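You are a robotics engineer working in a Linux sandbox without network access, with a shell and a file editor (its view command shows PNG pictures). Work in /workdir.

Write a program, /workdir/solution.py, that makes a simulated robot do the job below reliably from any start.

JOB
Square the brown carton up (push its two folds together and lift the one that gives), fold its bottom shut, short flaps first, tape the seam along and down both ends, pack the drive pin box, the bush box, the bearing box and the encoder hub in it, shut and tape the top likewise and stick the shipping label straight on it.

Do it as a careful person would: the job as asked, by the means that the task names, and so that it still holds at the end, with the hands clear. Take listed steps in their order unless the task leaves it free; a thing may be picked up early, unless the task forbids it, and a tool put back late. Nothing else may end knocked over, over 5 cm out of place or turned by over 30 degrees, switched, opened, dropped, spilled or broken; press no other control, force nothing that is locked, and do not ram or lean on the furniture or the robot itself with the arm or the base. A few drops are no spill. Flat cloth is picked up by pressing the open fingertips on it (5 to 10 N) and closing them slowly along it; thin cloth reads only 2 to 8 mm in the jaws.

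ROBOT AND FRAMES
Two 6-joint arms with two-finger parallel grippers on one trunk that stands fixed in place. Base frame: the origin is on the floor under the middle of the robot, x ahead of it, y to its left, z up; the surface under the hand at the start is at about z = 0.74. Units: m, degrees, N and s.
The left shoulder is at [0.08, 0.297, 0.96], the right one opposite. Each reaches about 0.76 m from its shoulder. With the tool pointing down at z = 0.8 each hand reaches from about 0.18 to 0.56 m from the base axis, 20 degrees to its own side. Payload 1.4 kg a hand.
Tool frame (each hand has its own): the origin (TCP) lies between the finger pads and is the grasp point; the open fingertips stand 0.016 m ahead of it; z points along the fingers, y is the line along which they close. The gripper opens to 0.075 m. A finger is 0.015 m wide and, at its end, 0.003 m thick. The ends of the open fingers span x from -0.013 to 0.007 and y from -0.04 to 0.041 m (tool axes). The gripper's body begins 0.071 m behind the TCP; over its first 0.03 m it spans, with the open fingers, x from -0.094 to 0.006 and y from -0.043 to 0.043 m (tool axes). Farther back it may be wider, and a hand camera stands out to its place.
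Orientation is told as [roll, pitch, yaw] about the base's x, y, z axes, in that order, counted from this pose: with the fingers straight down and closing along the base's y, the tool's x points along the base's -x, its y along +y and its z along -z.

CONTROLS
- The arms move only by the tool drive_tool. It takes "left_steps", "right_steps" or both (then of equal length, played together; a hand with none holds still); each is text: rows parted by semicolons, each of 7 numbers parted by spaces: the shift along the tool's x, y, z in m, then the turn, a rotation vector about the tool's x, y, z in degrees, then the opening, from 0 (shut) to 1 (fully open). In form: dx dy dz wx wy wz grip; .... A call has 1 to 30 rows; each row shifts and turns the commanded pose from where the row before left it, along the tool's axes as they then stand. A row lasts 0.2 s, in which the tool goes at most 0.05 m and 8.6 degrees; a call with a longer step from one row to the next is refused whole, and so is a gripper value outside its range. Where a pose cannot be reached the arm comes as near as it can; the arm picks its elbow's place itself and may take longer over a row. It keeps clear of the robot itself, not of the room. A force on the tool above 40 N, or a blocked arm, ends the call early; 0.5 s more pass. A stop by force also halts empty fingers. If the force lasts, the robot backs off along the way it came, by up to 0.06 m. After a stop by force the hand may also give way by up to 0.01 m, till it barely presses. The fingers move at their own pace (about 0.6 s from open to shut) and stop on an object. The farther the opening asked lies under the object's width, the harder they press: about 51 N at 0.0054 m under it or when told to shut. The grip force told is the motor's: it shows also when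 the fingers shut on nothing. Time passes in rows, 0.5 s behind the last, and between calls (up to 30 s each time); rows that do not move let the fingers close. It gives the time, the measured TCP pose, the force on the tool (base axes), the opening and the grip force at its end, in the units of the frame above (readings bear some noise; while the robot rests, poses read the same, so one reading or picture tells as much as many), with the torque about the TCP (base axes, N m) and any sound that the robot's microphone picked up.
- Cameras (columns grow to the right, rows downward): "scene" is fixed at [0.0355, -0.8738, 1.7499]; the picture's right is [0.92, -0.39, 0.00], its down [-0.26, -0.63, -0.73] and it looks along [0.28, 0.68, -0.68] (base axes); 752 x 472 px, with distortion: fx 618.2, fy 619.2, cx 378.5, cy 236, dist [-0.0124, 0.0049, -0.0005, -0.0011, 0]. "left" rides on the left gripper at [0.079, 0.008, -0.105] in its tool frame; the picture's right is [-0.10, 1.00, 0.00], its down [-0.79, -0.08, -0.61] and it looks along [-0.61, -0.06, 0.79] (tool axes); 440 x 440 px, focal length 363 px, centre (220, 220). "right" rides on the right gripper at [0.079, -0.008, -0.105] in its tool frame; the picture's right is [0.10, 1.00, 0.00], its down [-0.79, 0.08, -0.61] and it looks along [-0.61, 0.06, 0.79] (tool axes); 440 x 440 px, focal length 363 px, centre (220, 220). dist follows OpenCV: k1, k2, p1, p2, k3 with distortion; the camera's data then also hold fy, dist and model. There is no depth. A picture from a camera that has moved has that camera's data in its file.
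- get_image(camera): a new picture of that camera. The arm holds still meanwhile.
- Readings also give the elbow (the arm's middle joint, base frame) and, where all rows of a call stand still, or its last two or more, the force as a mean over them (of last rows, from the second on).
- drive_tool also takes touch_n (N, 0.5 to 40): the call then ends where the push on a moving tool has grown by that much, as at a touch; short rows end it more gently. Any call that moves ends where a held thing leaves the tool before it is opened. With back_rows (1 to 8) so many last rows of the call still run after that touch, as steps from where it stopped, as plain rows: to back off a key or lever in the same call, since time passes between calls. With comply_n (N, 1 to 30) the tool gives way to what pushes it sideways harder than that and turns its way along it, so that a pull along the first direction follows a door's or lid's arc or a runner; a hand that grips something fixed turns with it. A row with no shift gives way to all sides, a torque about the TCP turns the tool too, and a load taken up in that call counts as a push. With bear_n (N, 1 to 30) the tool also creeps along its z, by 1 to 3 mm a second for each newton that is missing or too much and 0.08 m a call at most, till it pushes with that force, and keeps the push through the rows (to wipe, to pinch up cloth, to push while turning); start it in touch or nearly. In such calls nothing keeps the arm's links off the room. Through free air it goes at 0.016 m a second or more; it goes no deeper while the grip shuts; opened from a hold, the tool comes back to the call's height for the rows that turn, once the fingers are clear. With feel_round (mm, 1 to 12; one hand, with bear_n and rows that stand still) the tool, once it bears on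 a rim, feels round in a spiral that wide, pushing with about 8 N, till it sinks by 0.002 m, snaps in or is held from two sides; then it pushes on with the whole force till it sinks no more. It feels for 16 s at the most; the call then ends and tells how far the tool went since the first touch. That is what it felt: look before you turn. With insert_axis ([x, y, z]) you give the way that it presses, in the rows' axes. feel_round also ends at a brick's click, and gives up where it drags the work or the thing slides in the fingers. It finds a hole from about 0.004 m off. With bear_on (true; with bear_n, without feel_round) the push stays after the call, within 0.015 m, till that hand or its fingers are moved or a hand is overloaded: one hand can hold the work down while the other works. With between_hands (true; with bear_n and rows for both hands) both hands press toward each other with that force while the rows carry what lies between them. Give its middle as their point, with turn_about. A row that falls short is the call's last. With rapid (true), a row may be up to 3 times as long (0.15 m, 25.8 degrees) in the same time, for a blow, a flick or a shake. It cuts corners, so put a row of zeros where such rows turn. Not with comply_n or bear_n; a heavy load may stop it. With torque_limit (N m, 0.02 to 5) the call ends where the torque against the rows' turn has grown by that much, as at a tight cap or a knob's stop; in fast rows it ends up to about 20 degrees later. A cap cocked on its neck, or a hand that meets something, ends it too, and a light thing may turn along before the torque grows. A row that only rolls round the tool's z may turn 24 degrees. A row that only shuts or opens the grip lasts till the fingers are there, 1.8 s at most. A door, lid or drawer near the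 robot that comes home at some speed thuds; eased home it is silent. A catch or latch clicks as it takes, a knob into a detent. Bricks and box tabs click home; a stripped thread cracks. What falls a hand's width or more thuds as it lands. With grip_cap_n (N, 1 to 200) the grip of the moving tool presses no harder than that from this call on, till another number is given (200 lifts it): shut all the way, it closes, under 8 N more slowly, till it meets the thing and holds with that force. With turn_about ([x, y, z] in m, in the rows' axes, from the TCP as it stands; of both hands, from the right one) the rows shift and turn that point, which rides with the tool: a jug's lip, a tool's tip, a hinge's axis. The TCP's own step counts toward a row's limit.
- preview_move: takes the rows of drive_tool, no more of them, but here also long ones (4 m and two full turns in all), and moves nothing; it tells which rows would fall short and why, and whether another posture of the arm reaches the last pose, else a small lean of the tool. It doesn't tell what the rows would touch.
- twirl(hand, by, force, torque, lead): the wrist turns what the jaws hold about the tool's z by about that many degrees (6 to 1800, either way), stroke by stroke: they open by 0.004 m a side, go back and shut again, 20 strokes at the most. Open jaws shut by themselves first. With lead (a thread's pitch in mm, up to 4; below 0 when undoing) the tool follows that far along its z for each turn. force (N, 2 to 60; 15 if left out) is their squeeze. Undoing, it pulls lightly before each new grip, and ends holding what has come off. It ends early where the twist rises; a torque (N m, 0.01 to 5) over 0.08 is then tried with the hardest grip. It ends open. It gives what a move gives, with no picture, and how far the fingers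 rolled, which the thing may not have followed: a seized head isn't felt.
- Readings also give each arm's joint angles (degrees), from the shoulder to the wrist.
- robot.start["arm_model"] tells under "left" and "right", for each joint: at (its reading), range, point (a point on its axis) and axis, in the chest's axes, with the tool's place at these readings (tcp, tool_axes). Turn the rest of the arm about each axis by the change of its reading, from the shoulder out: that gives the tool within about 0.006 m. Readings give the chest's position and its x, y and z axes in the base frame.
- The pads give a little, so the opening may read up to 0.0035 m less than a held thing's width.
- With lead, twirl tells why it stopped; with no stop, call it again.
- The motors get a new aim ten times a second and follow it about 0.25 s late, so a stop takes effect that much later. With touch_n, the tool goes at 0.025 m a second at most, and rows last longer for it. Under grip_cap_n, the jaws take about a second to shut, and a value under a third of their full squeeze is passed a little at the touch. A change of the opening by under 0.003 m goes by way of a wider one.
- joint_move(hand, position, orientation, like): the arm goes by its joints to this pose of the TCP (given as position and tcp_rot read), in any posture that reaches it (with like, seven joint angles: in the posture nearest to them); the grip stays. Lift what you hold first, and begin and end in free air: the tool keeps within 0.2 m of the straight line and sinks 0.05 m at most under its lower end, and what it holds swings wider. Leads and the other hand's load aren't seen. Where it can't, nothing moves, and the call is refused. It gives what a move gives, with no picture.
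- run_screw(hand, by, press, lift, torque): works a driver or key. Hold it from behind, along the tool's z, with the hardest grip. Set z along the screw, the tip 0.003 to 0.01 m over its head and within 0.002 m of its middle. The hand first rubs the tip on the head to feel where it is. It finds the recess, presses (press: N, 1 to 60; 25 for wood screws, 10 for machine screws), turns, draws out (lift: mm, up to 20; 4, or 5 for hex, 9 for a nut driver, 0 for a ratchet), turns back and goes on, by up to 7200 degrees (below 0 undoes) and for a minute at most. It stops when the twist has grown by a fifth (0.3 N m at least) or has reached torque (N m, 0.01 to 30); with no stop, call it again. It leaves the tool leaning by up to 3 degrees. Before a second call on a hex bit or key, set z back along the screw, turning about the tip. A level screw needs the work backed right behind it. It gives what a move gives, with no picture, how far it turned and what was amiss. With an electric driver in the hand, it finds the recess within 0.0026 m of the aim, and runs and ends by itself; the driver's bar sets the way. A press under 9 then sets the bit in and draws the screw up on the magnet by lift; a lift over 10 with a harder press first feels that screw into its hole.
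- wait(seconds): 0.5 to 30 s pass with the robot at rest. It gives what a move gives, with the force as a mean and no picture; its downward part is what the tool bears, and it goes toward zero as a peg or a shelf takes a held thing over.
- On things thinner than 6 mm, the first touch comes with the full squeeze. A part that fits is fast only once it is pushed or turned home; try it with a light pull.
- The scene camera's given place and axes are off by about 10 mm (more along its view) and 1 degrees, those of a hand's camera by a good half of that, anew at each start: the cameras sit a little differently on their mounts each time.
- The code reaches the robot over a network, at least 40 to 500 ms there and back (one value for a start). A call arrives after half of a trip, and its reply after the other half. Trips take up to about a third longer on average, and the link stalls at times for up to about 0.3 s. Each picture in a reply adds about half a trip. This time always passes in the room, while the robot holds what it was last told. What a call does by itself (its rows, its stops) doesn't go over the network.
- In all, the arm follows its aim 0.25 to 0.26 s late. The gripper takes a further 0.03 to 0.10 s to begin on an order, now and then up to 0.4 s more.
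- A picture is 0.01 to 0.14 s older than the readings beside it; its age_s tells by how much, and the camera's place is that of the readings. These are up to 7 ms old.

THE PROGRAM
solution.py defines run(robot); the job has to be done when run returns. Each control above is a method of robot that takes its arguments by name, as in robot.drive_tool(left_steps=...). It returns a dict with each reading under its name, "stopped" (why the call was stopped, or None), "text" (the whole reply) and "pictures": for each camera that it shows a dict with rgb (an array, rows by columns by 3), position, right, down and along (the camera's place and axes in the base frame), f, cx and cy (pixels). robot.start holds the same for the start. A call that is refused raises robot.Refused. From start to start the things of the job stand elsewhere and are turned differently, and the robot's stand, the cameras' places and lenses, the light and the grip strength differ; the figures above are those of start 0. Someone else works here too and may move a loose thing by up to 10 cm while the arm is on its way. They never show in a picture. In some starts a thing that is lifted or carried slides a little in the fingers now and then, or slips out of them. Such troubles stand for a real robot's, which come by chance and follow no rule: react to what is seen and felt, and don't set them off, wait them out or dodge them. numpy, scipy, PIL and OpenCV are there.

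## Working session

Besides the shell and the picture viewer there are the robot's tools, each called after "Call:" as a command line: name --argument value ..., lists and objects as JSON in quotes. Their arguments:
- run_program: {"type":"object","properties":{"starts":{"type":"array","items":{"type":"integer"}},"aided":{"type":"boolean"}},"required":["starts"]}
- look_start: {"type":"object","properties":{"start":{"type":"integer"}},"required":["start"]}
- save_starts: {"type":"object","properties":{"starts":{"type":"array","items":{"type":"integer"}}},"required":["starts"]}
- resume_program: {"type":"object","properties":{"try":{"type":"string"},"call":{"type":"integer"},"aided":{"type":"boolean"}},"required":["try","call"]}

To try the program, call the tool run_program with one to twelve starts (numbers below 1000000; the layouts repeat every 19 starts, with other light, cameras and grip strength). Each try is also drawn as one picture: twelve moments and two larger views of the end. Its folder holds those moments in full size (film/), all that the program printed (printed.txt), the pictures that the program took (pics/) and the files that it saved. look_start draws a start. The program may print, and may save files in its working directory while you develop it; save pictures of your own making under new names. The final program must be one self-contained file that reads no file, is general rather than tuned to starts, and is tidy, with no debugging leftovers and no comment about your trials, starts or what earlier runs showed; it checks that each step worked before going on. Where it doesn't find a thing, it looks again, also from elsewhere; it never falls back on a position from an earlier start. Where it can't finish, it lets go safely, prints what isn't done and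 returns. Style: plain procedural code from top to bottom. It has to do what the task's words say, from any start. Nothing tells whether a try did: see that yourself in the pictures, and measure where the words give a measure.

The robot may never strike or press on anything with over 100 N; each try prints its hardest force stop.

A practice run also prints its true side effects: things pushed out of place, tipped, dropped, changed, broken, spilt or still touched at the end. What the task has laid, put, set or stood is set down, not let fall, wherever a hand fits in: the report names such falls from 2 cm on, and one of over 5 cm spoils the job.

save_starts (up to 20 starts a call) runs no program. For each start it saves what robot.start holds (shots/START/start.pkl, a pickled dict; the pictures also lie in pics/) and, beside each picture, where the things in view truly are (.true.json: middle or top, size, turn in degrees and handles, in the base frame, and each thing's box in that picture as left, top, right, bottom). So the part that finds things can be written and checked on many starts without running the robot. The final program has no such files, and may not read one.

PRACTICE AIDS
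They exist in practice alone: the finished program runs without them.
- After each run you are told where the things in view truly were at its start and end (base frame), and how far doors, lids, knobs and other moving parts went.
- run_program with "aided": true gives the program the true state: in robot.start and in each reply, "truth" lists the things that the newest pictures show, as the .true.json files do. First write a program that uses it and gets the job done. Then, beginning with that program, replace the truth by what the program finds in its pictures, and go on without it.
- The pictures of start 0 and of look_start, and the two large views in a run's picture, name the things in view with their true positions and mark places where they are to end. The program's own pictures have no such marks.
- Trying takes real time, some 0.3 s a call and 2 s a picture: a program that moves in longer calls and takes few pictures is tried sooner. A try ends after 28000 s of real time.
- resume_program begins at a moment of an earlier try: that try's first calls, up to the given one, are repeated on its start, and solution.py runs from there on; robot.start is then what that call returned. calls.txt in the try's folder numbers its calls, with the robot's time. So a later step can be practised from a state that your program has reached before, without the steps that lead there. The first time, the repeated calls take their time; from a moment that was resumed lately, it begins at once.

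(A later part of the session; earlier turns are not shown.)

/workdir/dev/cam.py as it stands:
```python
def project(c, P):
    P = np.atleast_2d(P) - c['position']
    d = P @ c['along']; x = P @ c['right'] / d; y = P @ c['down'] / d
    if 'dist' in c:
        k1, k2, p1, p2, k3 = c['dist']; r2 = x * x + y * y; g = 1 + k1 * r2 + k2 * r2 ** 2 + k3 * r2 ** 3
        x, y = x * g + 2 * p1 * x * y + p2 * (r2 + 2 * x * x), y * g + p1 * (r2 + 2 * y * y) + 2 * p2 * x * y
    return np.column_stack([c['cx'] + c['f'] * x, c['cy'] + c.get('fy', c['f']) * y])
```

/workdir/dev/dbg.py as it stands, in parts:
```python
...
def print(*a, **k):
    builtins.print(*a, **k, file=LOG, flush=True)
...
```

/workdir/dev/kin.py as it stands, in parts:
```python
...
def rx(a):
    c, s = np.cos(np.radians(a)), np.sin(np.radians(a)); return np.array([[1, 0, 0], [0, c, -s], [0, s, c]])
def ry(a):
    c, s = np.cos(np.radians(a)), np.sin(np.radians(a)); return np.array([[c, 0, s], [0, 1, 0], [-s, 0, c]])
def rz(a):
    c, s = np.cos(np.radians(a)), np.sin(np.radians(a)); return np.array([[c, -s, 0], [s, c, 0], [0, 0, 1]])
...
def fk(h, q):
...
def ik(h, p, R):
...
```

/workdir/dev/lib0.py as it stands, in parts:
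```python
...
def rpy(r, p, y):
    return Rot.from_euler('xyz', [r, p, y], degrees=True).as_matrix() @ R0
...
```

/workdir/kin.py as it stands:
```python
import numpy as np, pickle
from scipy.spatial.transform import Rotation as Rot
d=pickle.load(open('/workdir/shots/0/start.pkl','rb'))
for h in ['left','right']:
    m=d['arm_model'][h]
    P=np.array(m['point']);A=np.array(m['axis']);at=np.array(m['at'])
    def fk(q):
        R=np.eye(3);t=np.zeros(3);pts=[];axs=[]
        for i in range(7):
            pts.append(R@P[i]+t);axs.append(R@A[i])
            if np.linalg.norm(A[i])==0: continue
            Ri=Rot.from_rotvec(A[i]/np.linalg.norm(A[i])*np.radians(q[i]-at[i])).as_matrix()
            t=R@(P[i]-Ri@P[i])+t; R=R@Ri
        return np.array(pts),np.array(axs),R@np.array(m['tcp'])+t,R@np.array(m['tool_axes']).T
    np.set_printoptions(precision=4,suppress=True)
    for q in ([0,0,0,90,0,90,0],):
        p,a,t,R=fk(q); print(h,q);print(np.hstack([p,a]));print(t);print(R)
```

View /workdir/v/a.png

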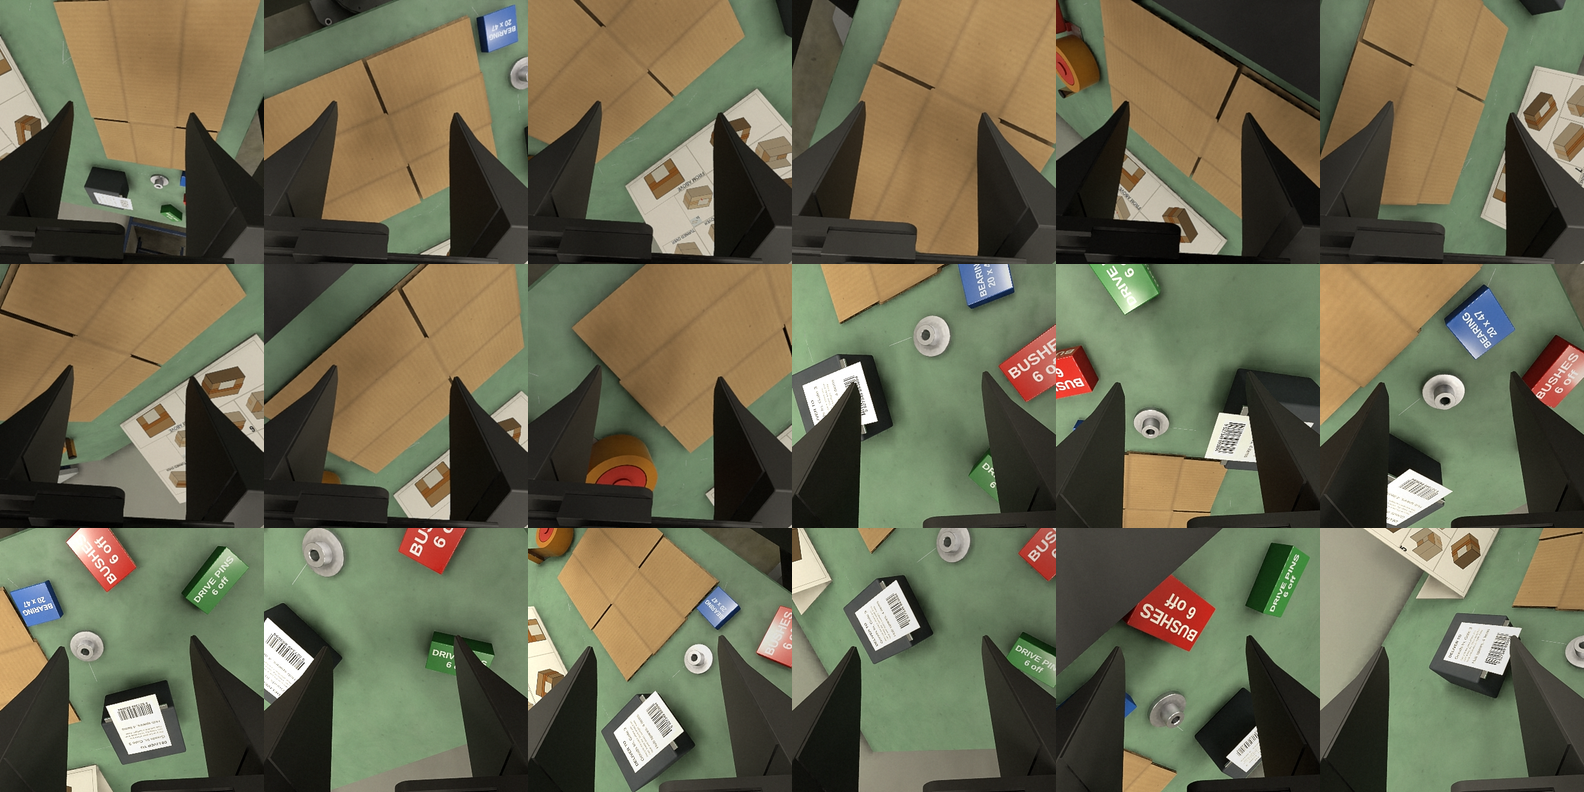

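```bash
cd /workdir; cat > dev/cal.py <<'E'
exec(open('/workdir/dev/lib0.py').read()); exec(open('/workdir/dev/kin.py').read()); exec(open('/workdir/dev/cam.py').read())
import glob,sys,itertools
from scipy.optimize import least_squares
from scipy.ndimage import map_coordinates
SG=np.array(list(itertools.product((-1,1),repeat=3)),float)
def chroma(rgb):
    im=cv2.GaussianBlur(rgb.astype(np.float32),(0,0),0.7)+2
    a=np.log(im[...,0]/im[...,1]); b=np.log(im[...,1]/im[...,2]); v=im.mean(2)
    g=(a<-0.1)&(a>-0.33)&(b>0.08)&(b<0.32)&(v>60)
    return a-np.median(a[g]),b-np.median(b[g]),v/np.median(v[g])
def sil(c,boxes,sp=5):
    mask=np.zeros((440,440),np.uint8); out=[]
    for k,(ce,R,hf,cl) in enumerate(boxes):
        P=ce+(SG*hf)@R.T
        if ((P-c['position'])@c['along']).min()<0.02: continue
        uv=project(c,P); hull=cv2.convexHull(uv.astype(np.float32),returnPoints=False)[:,0]
        cv2.fillConvexPoly(mask,np.round(np.clip(uv[hull],-3000,3000)*4).astype(np.int32),1,shift=2); m=uv.mean(0)
        for i,j in zip(hull,np.roll(hull,1)):
            d=uv[j]-uv[i]; L=np.linalg.norm(d)
            if L<15: continue
            n=np.array([d[1],-d[0]])/L; n*=np.sign(n@(uv[i]-m)); N=min(200,int(L/sp)); t=(np.arange(N)+.5)/N
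            out+= [(*(P[i]+(P[j]-P[i])*s),*n,cl) for s in t]
    o=np.array(out); uv=project(c,o[:,:3]); e=np.round(uv+2.5*o[:,3:5]).astype(int)
    ok=(e>=0).all(1)&(e<440).all(1); ok[ok]=mask[e[ok,1],e[ok,0]]==0
    return o[ok],uv[ok]
def search(F,o,uv,rng):
    a,b,v=F; s=np.arange(-rng-4,rng+4.1,1.0); X=uv[:,None]+s[None,:,None]*o[:,None,3:5]
    sm=lambda I: map_coordinates(I,[X[...,1],X[...,0]],order=1,cval=np.nan)
    A,B,V=sm(a),sm(b),sm(v)
    table=(np.abs(A)<0.08)&(np.abs(B)<0.08)&(V>0.4)
    cl=o[:,5][:,None]
    ins=np.where(cl==0,(np.abs(A-0.425)<0.12)&(np.abs(B-0.175)<0.1)&(V>0.5),np.where(cl==1,(A>0.6)&(B<0.05)&(V>.3),(B<-0.45)))
    f=np.where(cl==0,A-0.21,np.where(cl==1,A-0.55,-B-0.4))
    cr=(f[:,3:-4]>0)&(f[:,4:-3]<=0)&ins[:,:-7]&table[:,7:]
    pos=s[3:-4]+f[:,3:-4]/(f[:,3:-4]-f[:,4:-3]+1e-9)
    pos=np.where(cr,pos,1e9); k=np.abs(pos).argmin(1); d=pos[np.arange(len(o)),k]; ok=d<1e8
    return o[ok],uv[ok]+d[ok,None]*o[ok,3:5]
def scene_boxes(T):
    c=np.array(T['brown carton']['centre']); c[2]=0; Rz=rz(T['brown carton']['yaw']+90); B=[]
    for b,z,hb,ha,rr in ((0,0.7418,0.12,0.051,0),(0.035,0.749,0.085,0.047,-1.0),(-0.205,0.745,0.085,0.047,-1.0),(-0.17,0.752,0.12,0.051,0)):
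        B.append((c+Rz@[0,b,z],Rz@rx(rr),np.array([ha,hb,0.0015]),0))
        for s in (-1,1): B.append((c+Rz@[s*(ha+0.042),b,z],Rz@rx(rr),np.array([0.042,hb-(0.005 if hb<0.1 else 0.0),0.0015]),0))
    for n,cl in (('bush box',1),('bearing box',2)):
        t=T[n]; B.append((np.array(t['centre']),rz(t['yaw']),np.array(t['size'])/2,cl))
    return B
def torques(q):
    p,R,(p2,p3,p4,p5)=fk('right',q); R1=rz(q[0]); R4=R1@ry(q[1]+q[2]+q[3]-90)
    ms=[(1.24,(p2+p3)/2),(0.85,(p3+p4)/2+[0,0,0.02]),(0.46,p5+R4@[0,0,0.055]),(0.35,p5),(0.6,p+R@[-0.04,0,-0.1])]
    ax=[(p2,R1[:,1],0),(p3,R1[:,1],1),(p4,R1[:,1],2),(p5,-R4[:,2],3),(p5,R[:,2],4)]
    return np.array([0]+[sum(np.cross(c-o,[0,0,-9.81*m])@a for m,c in ms[k:]) for o,a,k in ax])
def true_cam(d,x):
    dq=x[0:6]+x[12:18]*d['tau']+x[18:24]*np.tanh(d['tau']/0.05)+x[24:30]*d['dir']
    p0,Q0,_=fk(d['h'],d['q']); p,Q,_=fk(d['h'],d['q']+dq); c=d['cam']
    Rc=np.column_stack([c['right'],c['down'],c['along']]); D=Q@Q0.T
    Rn=D@Rc@Rot.from_rotvec(np.radians(x[9:12])).as_matrix()
    return dict(c,position=p+D@(c['position']-p0)+Q@x[6:9]/1000,right=Rn[:,0],down=Rn[:,1],along=Rn[:,2]),dq,p-p0,np.degrees(Rot.from_matrix(D).as_rotvec())
def load(run,h):
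    o=pickle.load(open(run+'/cal.pkl','rb')); fs=[f for f in sorted(glob.glob(run+'/pics/*t.png')) if '000_' not in f]; T={}
    for d,f in zip(o,fs):
        T.update({t['name']:t for t in d['truth']}); d['rgb']=cv2.imread(f)[...,::-1]
    D=[d for d in o if d['h']==h]
    for d in D:
        d['q']=ik(h,np.array(d['r'][h+'_position']),rpy(*d['r'][h+'_tcp_rot'])); d['tau']=torques(d['q']); d['F']=chroma(d['rgb']); d['dir']=np.sign(d['q']-d['q0'])
    return D,scene_boxes(T)
if __name__=='__main__':
  for run in ('runs/008_start16','runs/008_start35'):
    for h in ('right','left'):
        D,B=load(run,h); x=np.zeros(30)
        sig=np.r_[[2]*6,[5]*3,[.6]*3,[.3,.3,.3,1,1,1],[1]*6,[0.5]*6]
        for rng in (45,35,25,15,10,6,4,3):
            M=[search(d['F'],*sil(true_cam(d,x)[0],B,8),rng) for d in D]
            def res(x):
                r=np.concatenate([((project(true_cam(d,x)[0],o[:,:3])-t)*o[:,3:5]).sum(1) for d,(o,t) in zip(D,M) if len(o)])
                s=max(1,rng/4); return np.r_[np.sign(r)*s*np.sqrt(np.log1p((r/s)**2))/3,x/sig]
            x=least_squares(res,x,max_nfev=4).x
        r=[((project(true_cam(d,x)[0],o[:,:3])-t)*o[:,3:5]).sum(1) if len(o) else np.zeros(1) for d,(o,t) in zip(D,M)]
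        print(run,h); print(x.reshape(5,6).round(2)); print('n/rms',' '.join('%d/%.1f'%(len(a),np.sqrt(np.mean(a**2))) for a in r))
        print('pos err mm',np.array([true_cam(d,x)[2] for d in D]).mean(0)*1000,np.array([true_cam(d,x)[2] for d in D]).std(0)*1000,'rot',np.mean([np.linalg.norm(true_cam(d,x)[3]) for d in D]))
        ims=[]
        for d in D[:12]:
            im=d['rgb'][...,::-1].copy(); o,uv=sil(true_cam(d,x)[0],B)
            for u in uv: cv2.circle(im,tuple(np.round(u).astype(int)),1,(255,0,255),-1)
            ims.append(im)
        cv2.imwrite('v/cal_%s_%s.png'%(run[-2:],h),np.vstack([np.hstack(ims[i:i+4]) for i in (0,4,8)]))
E
time timeout 500 python3 dev/cal.py
```

```text
runs/008_start16 right
[[-0.86  2.11 -2.76  2.65 -0.24 -2.55]
 [-8.44  1.06  4.35 -0.02 -0.32 -0.53]
 [-0.    0.02  0.25  0.47  0.8   0.01]
 [-0.    0.11 -0.69 -0.1  -0.45  0.28]
 [-0.26 -0.14  0.05 -0.03  0.05 -0.19]]
n/rms 99/2.0 77/0.5 66/1.0 130/1.8 110/0.5 94/2.1 61/0.8 91/2.1 115/0.9 12/3.7 84/0.8 82/1.4 15/2.9 72/1.3 96/0.9 86/1.4 54/2.7 98/1.5 49/0.8 90/1.9 34/1.1 96/1.5 44/1.5 94/1.0 35/2.5 34/1.2
pos err mm [ 0.4876 -3.5963  1.2095] [1.7637 2.2375 2.5981] rot 2.8219946483620606
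runs/008_start16 left
[[-1.    1.16 -0.51  2.19 -0.37  0.61]
 [-6.37  0.4  14.58  0.25  0.61  0.38]
 [-0.    0.   -0.25  1.17 -0.82 -0.01]
 [-0.    0.29 -0.13 -0.08  0.08 -0.28]
 [-0.19 -0.02 -0.02 -0.03 -0.15 -0.03]]
n/rms 100/1.8 95/1.3 95/1.0 60/2.1 46/1.6 79/1.5 62/2.1 80/2.1 76/1.9 55/1.0 64/1.4 49/1.6 82/1.6 28/2.8 80/1.5 78/1.9 105/1.5 77/1.7 42/1.1 34/1.6 7/0.1 1/0.0 34/2.3 8/0.8 8/1.0 35/2.4
pos err mm [0.9001 3.896  1.5731] [2.6374 1.5773 2.3097] rot 2.907209236257548
runs/008_start35 right
[[ -0.66   3.35  -0.97   0.99   0.58  -1.55]
 [-14.46   6.87  11.69  -0.5   -0.15  -0.51]
 [ -0.    -0.21  -0.06   0.13  -1.42   0.01]
 [  0.     0.24  -0.24  -0.05  -0.6    0.15]
 [ -0.13   0.07   0.     0.06  -0.25   0.11]]
n/rms 49/3.4 55/1.1 86/1.0 91/0.8 114/2.3 112/1.4 55/0.4 53/2.4 8/1.7 96/1.4 93/2.1 65/0.7 35/2.2 25/1.5 45/1.7 86/2.5 130/1.3 105/0.9 104/1.7 58/1.7 106/1.0 73/1.3 72/1.7 69/1.5 111/1.2 68/0.7
pos err mm [ 3.5989 -3.6075 -2.2146] [1.7135 1.4952 2.265 ] rot 2.6219274417644347
runs/008_start35 left
[[-1.15  1.38 -0.44  1.41 -0.53  0.44]
 [-2.94  1.92  3.91  0.33  0.5   0.25]
 [ 0.   -0.09 -0.17  0.66 -0.34  0.01]
 [ 0.    0.24 -0.11  0.37  0.08  0.21]
 [-0.17 -0.05 -0.07 -0.15  0.11 -0.23]]
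n/rms 84/1.2 49/1.0 42/0.7 7/2.5 24/1.5 8/2.6 1/0.0 5/0.4 9/0.9 16/0.7 1/0.0 47/1.8 1/0.0 9/1.1 1/0.0 1/0.0 85/1.2 51/1.1 87/1.6 87/1.5 42/1.3 76/1.0 72/1.3 64/1.0 96/1.5 85/1.7
pos err mm [ 2.8241  5.253  -3.7367] [2.8177 1.5928 2.7196] rot 2.681039898763035
real	1m17.252s
user	1m23.581s
sys	0m3.567s
```

View /workdir/v/cal_16_right.png

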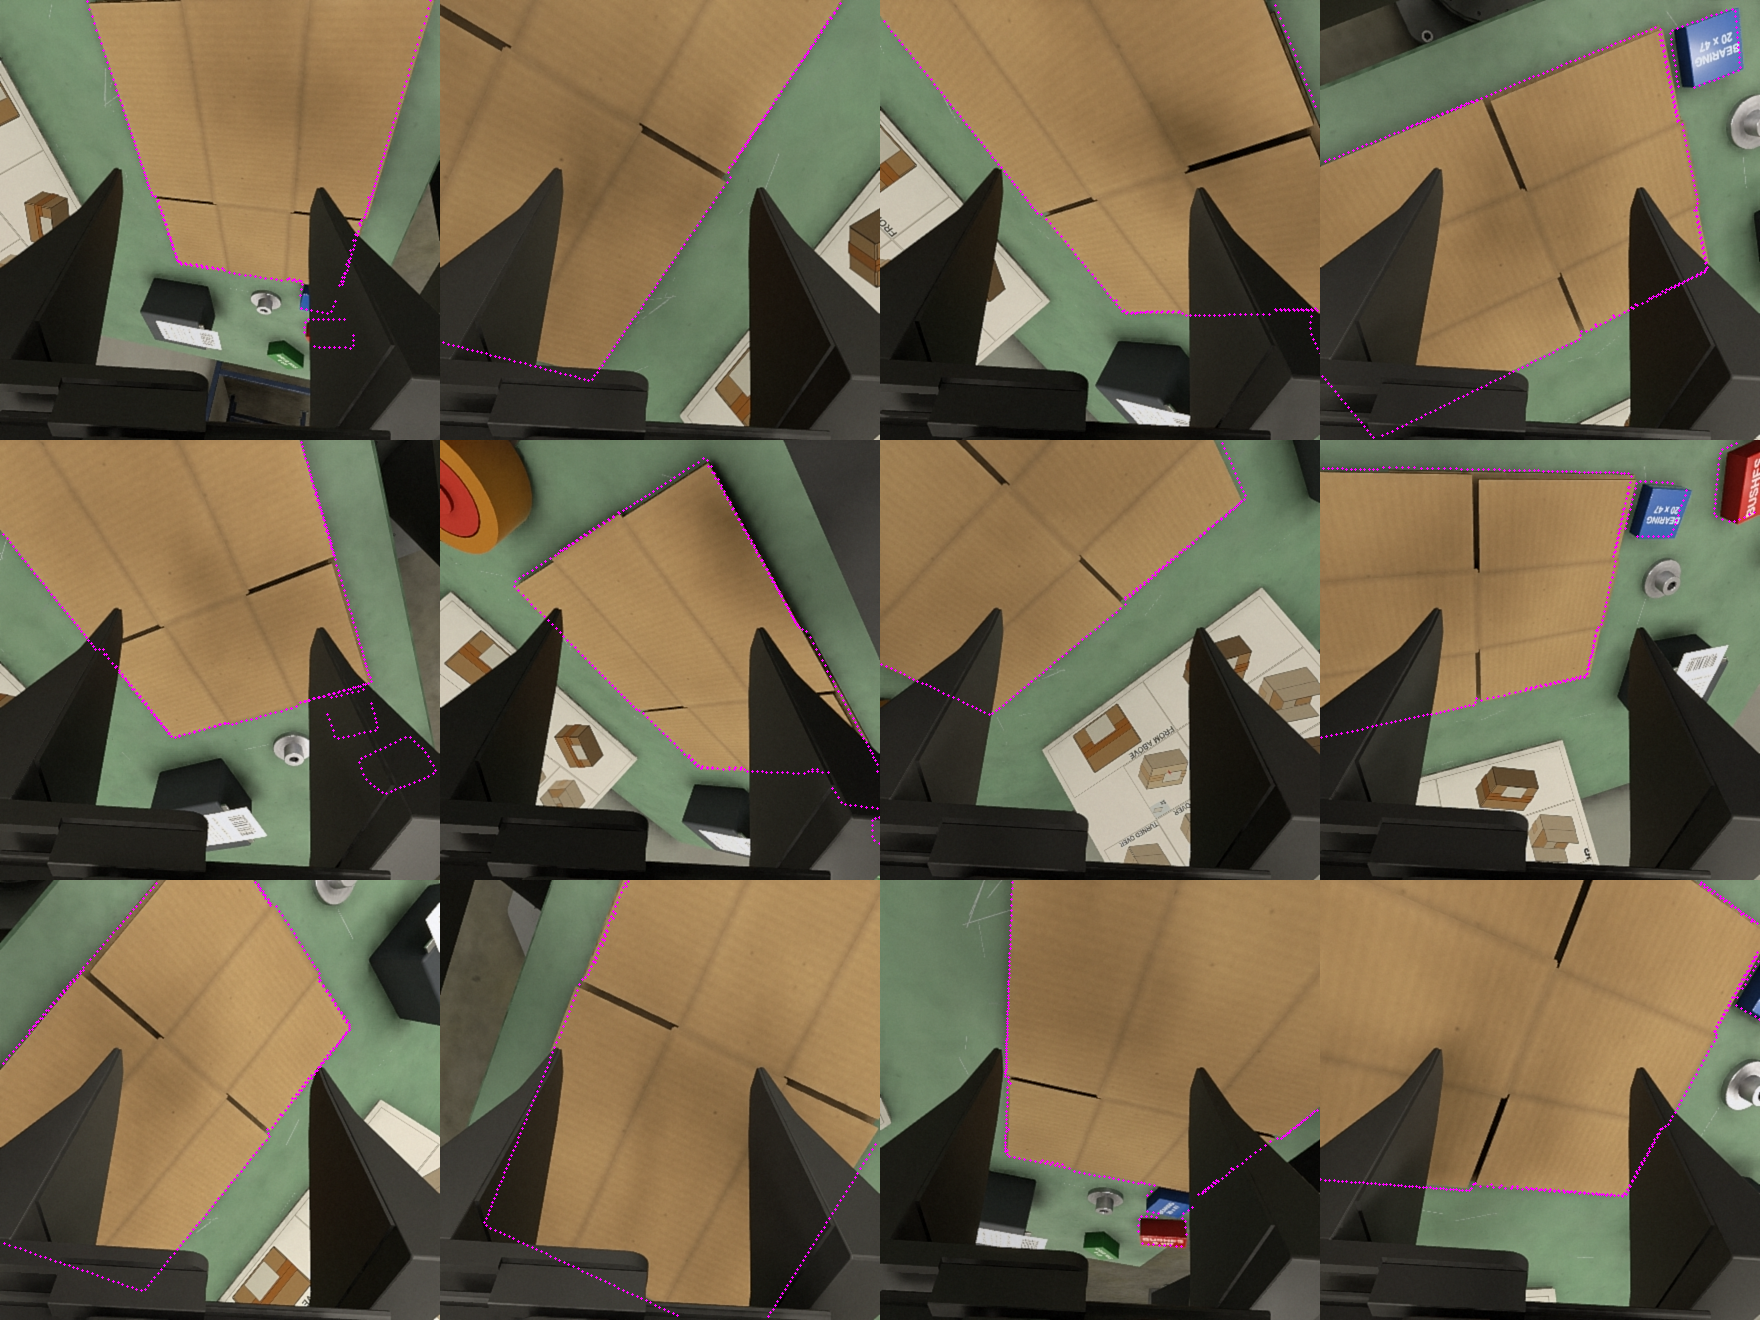

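```bash
cd /workdir; cat > dev/t.py <<'E'
exec(open('/workdir/dev/lib0.py').read()); exec(open('/workdir/dev/kin.py').read()); exec(open('/workdir/dev/cam.py').read())
ims=[]
for h in ('right','left'):
  acc=np.zeros((440,440))
  for s in range(19):
    d=pickle.load(open(f'shots/{s}/start.pkl','rb')); c=d['pictures'][h]
    v=cv2.GaussianBlur(c['rgb'],(0,0),0.8).max(2); m=(v<70).astype(np.uint8)
    n,lab=cv2.connectedComponents(cv2.morphologyEx(m,cv2.MORPH_OPEN,np.ones((3,3)))); m=np.isin(lab,[lab[400,30],lab[400,400],lab[330,60],lab[330,380]])&(lab>0); acc+=m
    o=[]
    for a,b in ((90,160),(290,360)):
        ys,xs=np.nonzero(m[140:,a:b]); k=ys<ys.min()+3; o+=[round(xs[k].mean()+a),ys.min()+140]
    p=np.array(d[h+'_position']); R=rpy(*d[h+'_tcp_rot'])
    if s<8: print(h,s,o,R.T@(c['position']-p),R.T@c['along'],R.T@c['right'])
  ims.append((acc/19*255).astype(np.uint8))
cv2.imwrite('v/a.png',np.hstack(ims))
E
python3 dev/t.py
```

```text
right 0 [126, np.int64(166), 333, np.int64(184)] [ 0.0798 -0.0089 -0.1048] [-0.6078  0.0574  0.792 ] [0.0965 0.9953 0.002 ]
right 1 [102, np.int64(178), 307, np.int64(195)] [ 0.0781 -0.0072 -0.1049] [-0.6087  0.0605  0.791 ] [ 0.0985  0.9952 -0.0002]
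right 2 [116, np.int64(176), 334, np.int64(194)] [ 0.0784 -0.0084 -0.105 ] [-0.6094  0.0593  0.7906] [ 0.0965  0.9953 -0.    ]
right 3 [117, np.int64(164), 326, np.int64(184)] [ 0.0784 -0.0074 -0.1048] [-0.6088  0.0621  0.7909] [ 0.0987  0.9951 -0.0021]
right 4 [120, np.int64(161), 320, np.int64(180)] [ 0.0799 -0.0065 -0.1049] [-0.6092  0.0591  0.7908] [0.098  0.9952 0.0011]
right 5 [126, np.int64(140), 322, np.int64(177)] [ 0.078 -0.008 -0.105] [-0.6082  0.0595  0.7916] [0.098  0.9952 0.0006]
right 6 [115, np.int64(163), 340, np.int64(180)] [ 0.0806 -0.0079 -0.105 ] [-0.6089  0.0601  0.791 ] [0.0984 0.9951 0.0002]
right 7 [126, np.int64(158), 335, np.int64(174)] [ 0.0806 -0.0073 -0.1048] [-0.6094  0.0588  0.7907] [ 0.096   0.9954 -0.0001]
left 0 [105, np.int64(188), 315, np.int64(172)] [ 0.0795  0.0074 -0.1047] [-0.6078 -0.0626  0.7915] [-0.0988  0.9951  0.0027]
left 1 [136, np.int64(178), 321, np.int64(170)] [ 0.079   0.0078 -0.1047] [-0.6091 -0.0595  0.7909] [-0.0974  0.9953 -0.0002]
left 2 [127, np.int64(181), 344, np.int64(164)] [ 0.0792  0.0074 -0.1049] [-0.6095 -0.0595  0.7905] [-0.0971  0.9953  0.0001]
left 3 [124, np.int64(178), 322, np.int64(160)] [ 0.079   0.0078 -0.1049] [-0.6078 -0.0569  0.792 ] [-0.0957  0.9953 -0.002 ]
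left 4 [131, np.int64(197), 327, np.int64(182)] [ 0.0792  0.0082 -0.105 ] [-0.6085 -0.0599  0.7913] [-0.0974  0.9953  0.0005]
left 5 [130, np.int64(182), 325, np.int64(166)] [ 0.079   0.0074 -0.1046] [-0.6094 -0.0601  0.7905] [-0.0962  0.9954  0.0015]
left 6 [118, np.int64(184), 314, np.int64(166)] [ 0.0795  0.0079 -0.1046] [-0.6091 -0.0604  0.7908] [-0.0979  0.9951  0.0005]
left 7 [135, np.int64(192), 338, np.int64(175)] [ 0.0795  0.008  -0.1046] [-0.6095 -0.0596  0.7906] [-0.0974  0.9952 -0.0002]
```

View /workdir/v/a.png

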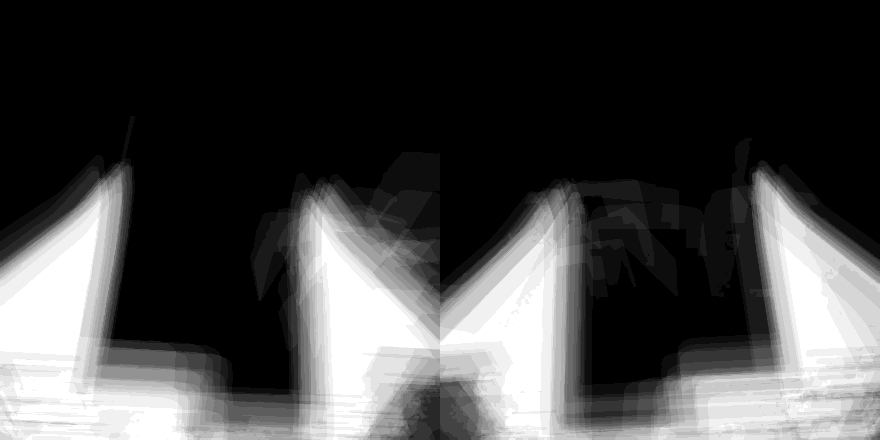

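```bash
cd /workdir
cat > dev/cal2.py <<'E'
import sys; sys.argv=['x']
exec(open('/workdir/dev/cal.py').read().split("if __name__")[0])
X0={('16','right'):[-0.86,2.11,-2.76,2.65,-0.24,-2.55,-8.44,1.06,4.35,-0.02,-0.32,-0.53,0,0.02,0.25,0.47,0.8,0.01,0,0.11,-0.69,-0.1,-0.45,0.28,-0.26,-0.14,0.05,-0.03,0.05,-0.19],
('16','left'):[-1.,1.16,-0.51,2.19,-0.37,0.61,-6.37,0.4,14.58,0.25,0.61,0.38,0,0,-0.25,1.17,-0.82,-0.01,0,0.29,-0.13,-0.08,0.08,-0.28,-0.19,-0.02,-0.02,-0.03,-0.15,-0.03],
('35','right'):[-0.66,3.35,-0.97,0.99,0.58,-1.55,-14.46,6.87,11.69,-0.5,-0.15,-0.51,0,-0.21,-0.06,0.13,-1.42,0.01,0,0.24,-0.24,-0.05,-0.6,0.15,-0.13,0.07,0,0.06,-0.25,0.11],
('35','left'):[-1.15,1.38,-0.44,1.41,-0.53,0.44,-2.94,1.92,3.91,0.33,0.5,0.25,0,-0.09,-0.17,0.66,-0.34,0.01,0,0.24,-0.11,0.37,0.08,0.21,-0.17,-0.05,-0.07,-0.15,0.11,-0.23]}
def tips(D):
    v=np.percentile([cv2.GaussianBlur(d['rgb'],(0,0),0.8).max(2) for d in D],75,axis=0); m=v<85; o=[]
    for a,b in ((80,170),(280,370)):
        ys,xs=np.nonzero(m[130:,a:b]); k=ys<ys.min()+3; o+=[[xs[k].mean()+a,ys.min()+130]]
    return np.array(o)
def boxes(T,g):
    c=np.array([0.375,-0.115,0]); B=[]
    for b,z,hb,ha,rr in ((0,0.7418,0.12,0.051,0),(0.035,0.749,0.085,0.047,-1.0),(-0.205,0.745,0.085,0.047,-1.0),(-0.17,0.752,0.12,0.051,0)):
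        B.append((c+[0,b,z],rx(rr),np.array([ha,hb+g[0]/1000,0.0015]),0))
        w=0.042+g[1 if hb>.1 else 2]/2000
        for s in (-1,1): B.append((c+[s*(ha+w),b,z],rx(rr),np.array([w,hb+(g[3]-5 if hb<0.1 else g[4])/1000,0.0015]),0))
    return B+T[-2:]
keys=list(X0); DS={k:load('runs/008_start'+k[0],k[1]) for k in keys}; TP={k:tips(DS[k][0]) for k in keys}; print(TP)
def attach(o,B):
    out=[]
    for P in o[:,:3]:
        e=[np.abs(np.sort(np.abs(np.abs((P-b[0])@b[1])-b[2]))[:2]).sum()+np.maximum(np.abs((P-b[0])@b[1])-b[2],0).sum() for b in B]; k=int(np.argmin(e)); b=B[k]
        out.append((k,*((P-b[0])@b[1]/b[2])))
    return np.array(out).reshape(-1,4)
def pts(a,B):
    k=a[:,0].astype(int); C=np.array([b[0] for b in B])[k]; R=np.array([b[1] for b in B])[k]; H=np.array([b[2] for b in B])[k]
    return C+np.einsum('nij,nj->ni',R,a[:,1:]*H)
z=np.r_[np.concatenate([X0[k] for k in keys]),np.zeros(18),np.zeros(5),np.zeros(3)]
sig1=np.r_[[2]*6,[7,4,8],[.6]*3,[.03,.03,.04,.15,.2,.3],[.15]*6,[0.08]*6]; sg=np.r_[np.tile(sig1,4),[.3,.3,.3,1,1,1],[1]*6,[0.5]*6,[3]*5,[2,1.5,2]]
for i in range(4): z[i*30+12:i*30+30]*=0
z[120:138]=np.mean([X0[k][12:] for k in keys],0)
def xs(z,i): return z[i*30:i*30+30]+np.r_[np.zeros(12),z[120:138]]
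for rng in (14,9,6,4,3):
    M={}
    for i,k in enumerate(keys):
        B=boxes(DS[k][1],z[138:143]); M[k]=[]
        for d in DS[k][0]:
            o,t=search(d['F'],*sil(true_cam(d,xs(z,i))[0],B,10),rng); M[k].append((o,t,attach(o,B)))
    def res1(z,i):
        k=keys[i]; B=boxes(DS[k][1],z[138:143]); x=xs(z,i)
        r=np.concatenate([((project(true_cam(d,x)[0],pts(a,B))-t)*o[:,3:5]).sum(1) for d,(o,t,a) in zip(DS[k][0],M[k]) if len(o)])
        d=DS[k][0][0]; c,dq,_,_=true_cam(d,x); p,Q,_=fk(k[1],d['q']+dq)
        tp=project(c,p+np.array([[0.005+z[143]/1000,s*(0.039+z[144]/1000),0.016+z[145]/1000] for s in (-1,1)])@Q.T)
        return np.r_[r/2,(tp-TP[k]).ravel()/1.5]
    for it in range(2):
        H=np.diag(1/sg**2); g=z/sg**2
        for i in range(4):
            r=res1(z,i); idx=list(range(i*30,i*30+30))+list(range(138,146)); J=np.zeros((len(r),len(z)))
            for j in idx: e=np.zeros(len(z)); e[j]=0.01; J[:,j]=(res1(z+e,i)-r)/0.01
            J[:,120:138]=J[:,i*30+12:i*30+30]
            w=1/(1+(r*2/max(1,rng/4))**2); w[-4:]=1; H+=J.T@(J*w[:,None]); g+=J.T@(r*w)
        z=z-np.linalg.solve(H,g)
for i,k in enumerate(keys): r=res1(z,i); print(k,np.median(np.abs(r[:-4]))*2,r[-4:]*1.5); print(xs(z,i).reshape(5,6).round(2))
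print(z[120:138].reshape(3,6).round(2),z[138:].round(2)); print(np.sqrt(np.diag(np.linalg.inv(H)))[120:].round(2))
pickle.dump({k:xs(z,i) for i,k in enumerate(keys)},open('dev/cal.pkl','wb'))
E
time timeout 500 python3 dev/cal2.py
```

```text
{('16', 'right'): array([[116.4118, 168.    ],
       [320.619 , 188.    ]]), ('16', 'left'): array([[101.9444, 197.    ],
       [322.8571, 179.    ]]), ('35', 'right'): array([[ 95.3913, 146.    ],
       [323.32  , 167.    ]]), ('35', 'left'): array([[107.4118, 187.    ],
       [315.8182, 171.    ]])}
('16', 'right') 0.6843757033556834 [ 0.0456 -0.7686  0.8847 -1.5485]
[[-0.49  2.02 -1.59  2.41 -0.11 -1.98]
 [-2.12  2.    3.27 -0.48 -0.39 -0.56]
 [ 0.   -0.07  0.05  0.59 -1.09  0.02]
 [ 0.    0.2  -0.71 -0.06 -0.19  0.3 ]
 [-0.25 -0.11  0.02 -0.07  0.13 -0.09]]
('16', 'left') 0.9597888079731851 [-1.1288  0.0789  0.8215 -0.6277]
[[-1.06  0.65 -0.39  1.97 -0.35  0.26]
 [-5.44  0.69 14.04  0.17  0.64  0.19]
 [ 0.   -0.02 -0.    0.54 -1.1  -0.  ]
 [ 0.    0.23 -0.71 -0.09  0.16  0.2 ]
 [-0.16 -0.09 -0.02 -0.03 -0.08 -0.06]]
('35', 'right') 0.8065759474388092 [-0.6476 -0.1132 -1.4869  1.3364]
[[ -0.79   1.4   -0.48   1.22   0.31  -1.47]
 [-14.58   4.68  10.85  -0.21   0.06  -0.65]
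 [  0.    -0.08   0.07   0.44  -1.28   0.01]
 [  0.     0.19  -0.71  -0.02  -0.51   0.23]
 [ -0.08   0.03   0.01   0.01  -0.11  -0.04]]
('35', 'left') 0.6589407143361468 [ 0.314   0.9833 -1.9102  0.7978]
[[-1.25  0.48 -0.35  1.86 -0.59 -0.35]
 [-3.45  1.64  3.55  0.42  0.68 -0.36]
 [ 0.   -0.04  0.05  0.43 -1.13  0.  ]
 [ 0.    0.3  -0.71 -0.04  0.18  0.21]
 [-0.04 -0.05 -0.05 -0.13  0.02 -0.06]]
[[ 0.   -0.05  0.04  0.5  -1.14  0.01]
 [ 0.    0.23 -0.71 -0.06 -0.09  0.23]
 [-0.13 -0.06 -0.01 -0.06 -0.01 -0.06]] [ 1.55  2.19  3.67  2.73 -1.41  0.61  0.09  0.57]
[0.3  0.02 0.03 0.1  0.24 1.   1.   0.09 0.71 0.09 0.08 0.19 0.04 0.04 0.04 0.04 0.04 0.05 0.18 0.12 0.16 0.2  0.19 0.91 0.54 1.5 ]
real	0m59.936s
user	0m59.982s
sys	0m4.112s
```

```bash
cd /workdir; cat > dev/t.py <<'E'
import sys; sys.argv=['x']
exec(open('/workdir/dev/cal.py').read().split("if __name__")[0])
for run in ('16','35'):
  for h in ('right','left'):
    D=[d for d in pickle.load(open(f'runs/008_start{run}/cal.pkl','rb')) if d['h']==h]
    E=[];Dr=[];Ta=[]
    for d in D:
        q=ik(h,np.array(d['r'][h+'_position']),rpy(*d['r'][h+'_tcp_rot'])); qc=ik(h,*d['cmd']); E.append(q-qc); Dr.append(np.sign(qc-d['q0'])); Ta.append(torques(q))
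    E,Dr,Ta=map(np.array,(E,Dr,Ta)); o=[]
    for j in range(6):
        A=np.c_[Dr[:,j],np.ones(len(E))]; c=np.linalg.lstsq(A,E[:,j],rcond=None)[0]; o.append('%5.2f %5.2f ±%.2f'%(*c,(E[:,j]-A@c).std()))
    print(run,h[0],' | '.join(o))
print(np.abs(Ta).mean(0))
E
python3 dev/t.py
```

```text
16 r -3.29  2.27 ±5.88 |  2.68  0.72 ±8.22 |  1.59 -0.91 ±5.18 | -2.61 -1.48 ±5.47 | -1.76  2.42 ±4.28 | -4.90  7.05 ±13.24
16 l -3.52  6.17 ±16.71 | -4.84  2.78 ±9.05 | -2.69  1.63 ±8.05 | -3.59 -6.17 ±18.71 |  2.36  6.29 ±17.05 | -1.70 14.31 ±31.22
35 r -4.83  1.31 ±7.95 | -0.11  1.32 ±4.89 | -0.97 -3.08 ±2.73 |  0.13  4.97 ±6.19 | -3.82  5.98 ±9.19 | -1.85  5.23 ±12.41
35 l -9.17 25.10 ±23.17 | -8.12 -0.41 ±20.61 | -8.06 17.93 ±17.94 | -1.94 -49.39 ±29.91 | -2.95 22.20 ±25.90 | -11.01 37.27 ±33.14
[0.     4.5687 4.4318 0.9227 0.1575 0.0117]
```

```bash
cd /workdir; cat > dev/t.py <<'E'
import sys; sys.argv=['x']
exec(open('/workdir/dev/cal.py').read().split("if __name__")[0])
for run in ('16','35'):
  for h in ('right','left'):
    D=[d for d in pickle.load(open(f'runs/008_start{run}/cal.pkl','rb')) if d['h']==h]
    prev=np.eye(4); print(run,h)
    for d in D[:26]:
        p,R=np.array(d['r'][h+'_position']),rpy(*d['r'][h+'_tcp_rot']); q=ik(h,p,R); qc=ik(h,*d['cmd'])
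        M=np.eye(4); M[:3,:3]=R; M[:3,3]=p; C=np.eye(4); C[:3,:3]=d['cmd'][1]; C[:3,3]=d['cmd'][0]
        O=M@np.linalg.inv(C); P=prev@C; e=np.linalg.norm(P[:3,3]-p)*1000; er=np.degrees(Rot.from_matrix(P[:3,:3].T@R).magnitude())
        if e>9 or er>3:
            print('  jump %.0f mm %.0f deg'%(e,er),'from',d['q0'].round(),'want',(lambda a: None if a is None else a.round())(ik(h,P[:3,3],P[:3,:3])),'got',q.round()); prev=O
E
python3 dev/t.py | head -40
```

```text
16 right
  jump 39 mm 22 deg from [ 55.  -4. 130.  38. 119. 109.] want [-23. -22. 136.  73.  69. -38.] got [ -4. -17. 135.  64.  82.  -1.]
16 left
  jump 38 mm 24 deg from [ 44. -36. 153.  24.  99.  78.] want [-12.  -7. 138.  68.  52. -20.] got [  9. -18. 144.  51.  70.  17.]
  jump 106 mm 101 deg from [  8. -34. 146.  30.  63.  83.] want [ 76. -36. 144.  82. 139. -15.] got [ 41. -41. 147.  41. 117.  31.]
  jump 17 mm 11 deg from [ -19.  -75.  148.   66.   73. -108.] want [-16.  -3. 156. -32.  26. 131.] got [-17. -11. 157. -22.  30. 118.]
35 right
  jump 10 mm 5 deg from [-33.   1. 103.  75.  90. -33.] want [ 59. -37. 148.  53. 124.  -9.] got [ 54. -35. 145.  54. 121. -10.]
  jump 22 mm 22 deg from [ 31. -51. 140.  62. 113. -49.] want [ -9. -37. 147.  52.  66. -12.] got [  0. -40. 144.  55.  79. -23.]
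  jump 66 mm 82 deg from [-34. -42. 139.  77.  44.  53.] want [ 38. -27. 148.  44. 116. -33.] got [  6. -35. 138.  64.  86.  16.]
  jump 26 mm 43 deg from [ 32. -27. 146.  41. 104. -24.] want [-42. -42. 145.  67.  55.   8.] got [  5. -35. 138.  64.  86.  16.]
  jump 22 mm 11 deg from [ -1. -23. 138.  45.  68. -17.] want [ 40.  -5. 102.  93. 109. -11.] got [ 36.  -9. 108.  87. 104.  -6.]
35 left
  jump 194 mm 45 deg from [ 18. -35. 160.  11.  63.  39.] want [-32. -44. 134.  76.  74. -61.] got [  7. -37. 155.  25.  65.  17.]
  jump 93 mm 50 deg from [-32. -44. 134.  76.  74. -61.] want [   1.   46.  126.  -75.   29. -171.] got [ -5.  18. 142. -36.  33. 117.]
  jump 17 mm 3 deg from [-22.  -6. 118.  63.  62. -43.] want [ 61.  -5. 164. -31. 119.  65.] got [ 57. -11. 164. -25. 113.  60.]
  jump 197 mm 72 deg from [ 43. -29. 135.  52.  82.  61.] want [ 23.   0. 145. -26.  81. -32.] got [ 56. -11. 164. -26. 113.  59.]
  jump 35 mm 30 deg from [ 25.  21. 101.  59.  93. -70.] want [ 91.   0. 142.  21. 145. 163.] got [ 80. -16. 153.  10. 130. 117.]
  jump 41 mm 23 deg from [  6. -37. 153.  33.  68.  19.] want [ 56. -13. 152.  -3.  99. 125.] got [ 71. -18. 154.   4. 120. 117.]
  jump 77 mm 17 deg from [ 14. -10. 136.  36.  69.  50.] want [ 66. -53. 158.  26.  99. 124.] got [ 68. -26. 156.   7. 113. 117.]
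  jump 20 mm 10 deg from [ -17.   10.  110.   66.   55. -105.] want [ 66.  15. 125.  17. 134. 130.] got [ 64.  11. 129.  16. 131. 118.]
  jump 193 mm 70 deg from [50. 11. 98. 73. 92. 67.] want [ 32. -15. 137.  13.  81. 140.] got [ 66.  26.  96.  53. 114. 117.]
  jump 181 mm 124 deg from [ 2. 27. 88. 70. 49. 99.] want [  92.   88.   97. -262.  168.   98.] got [ 69.  35.  96.  55. 123. 110.]
```

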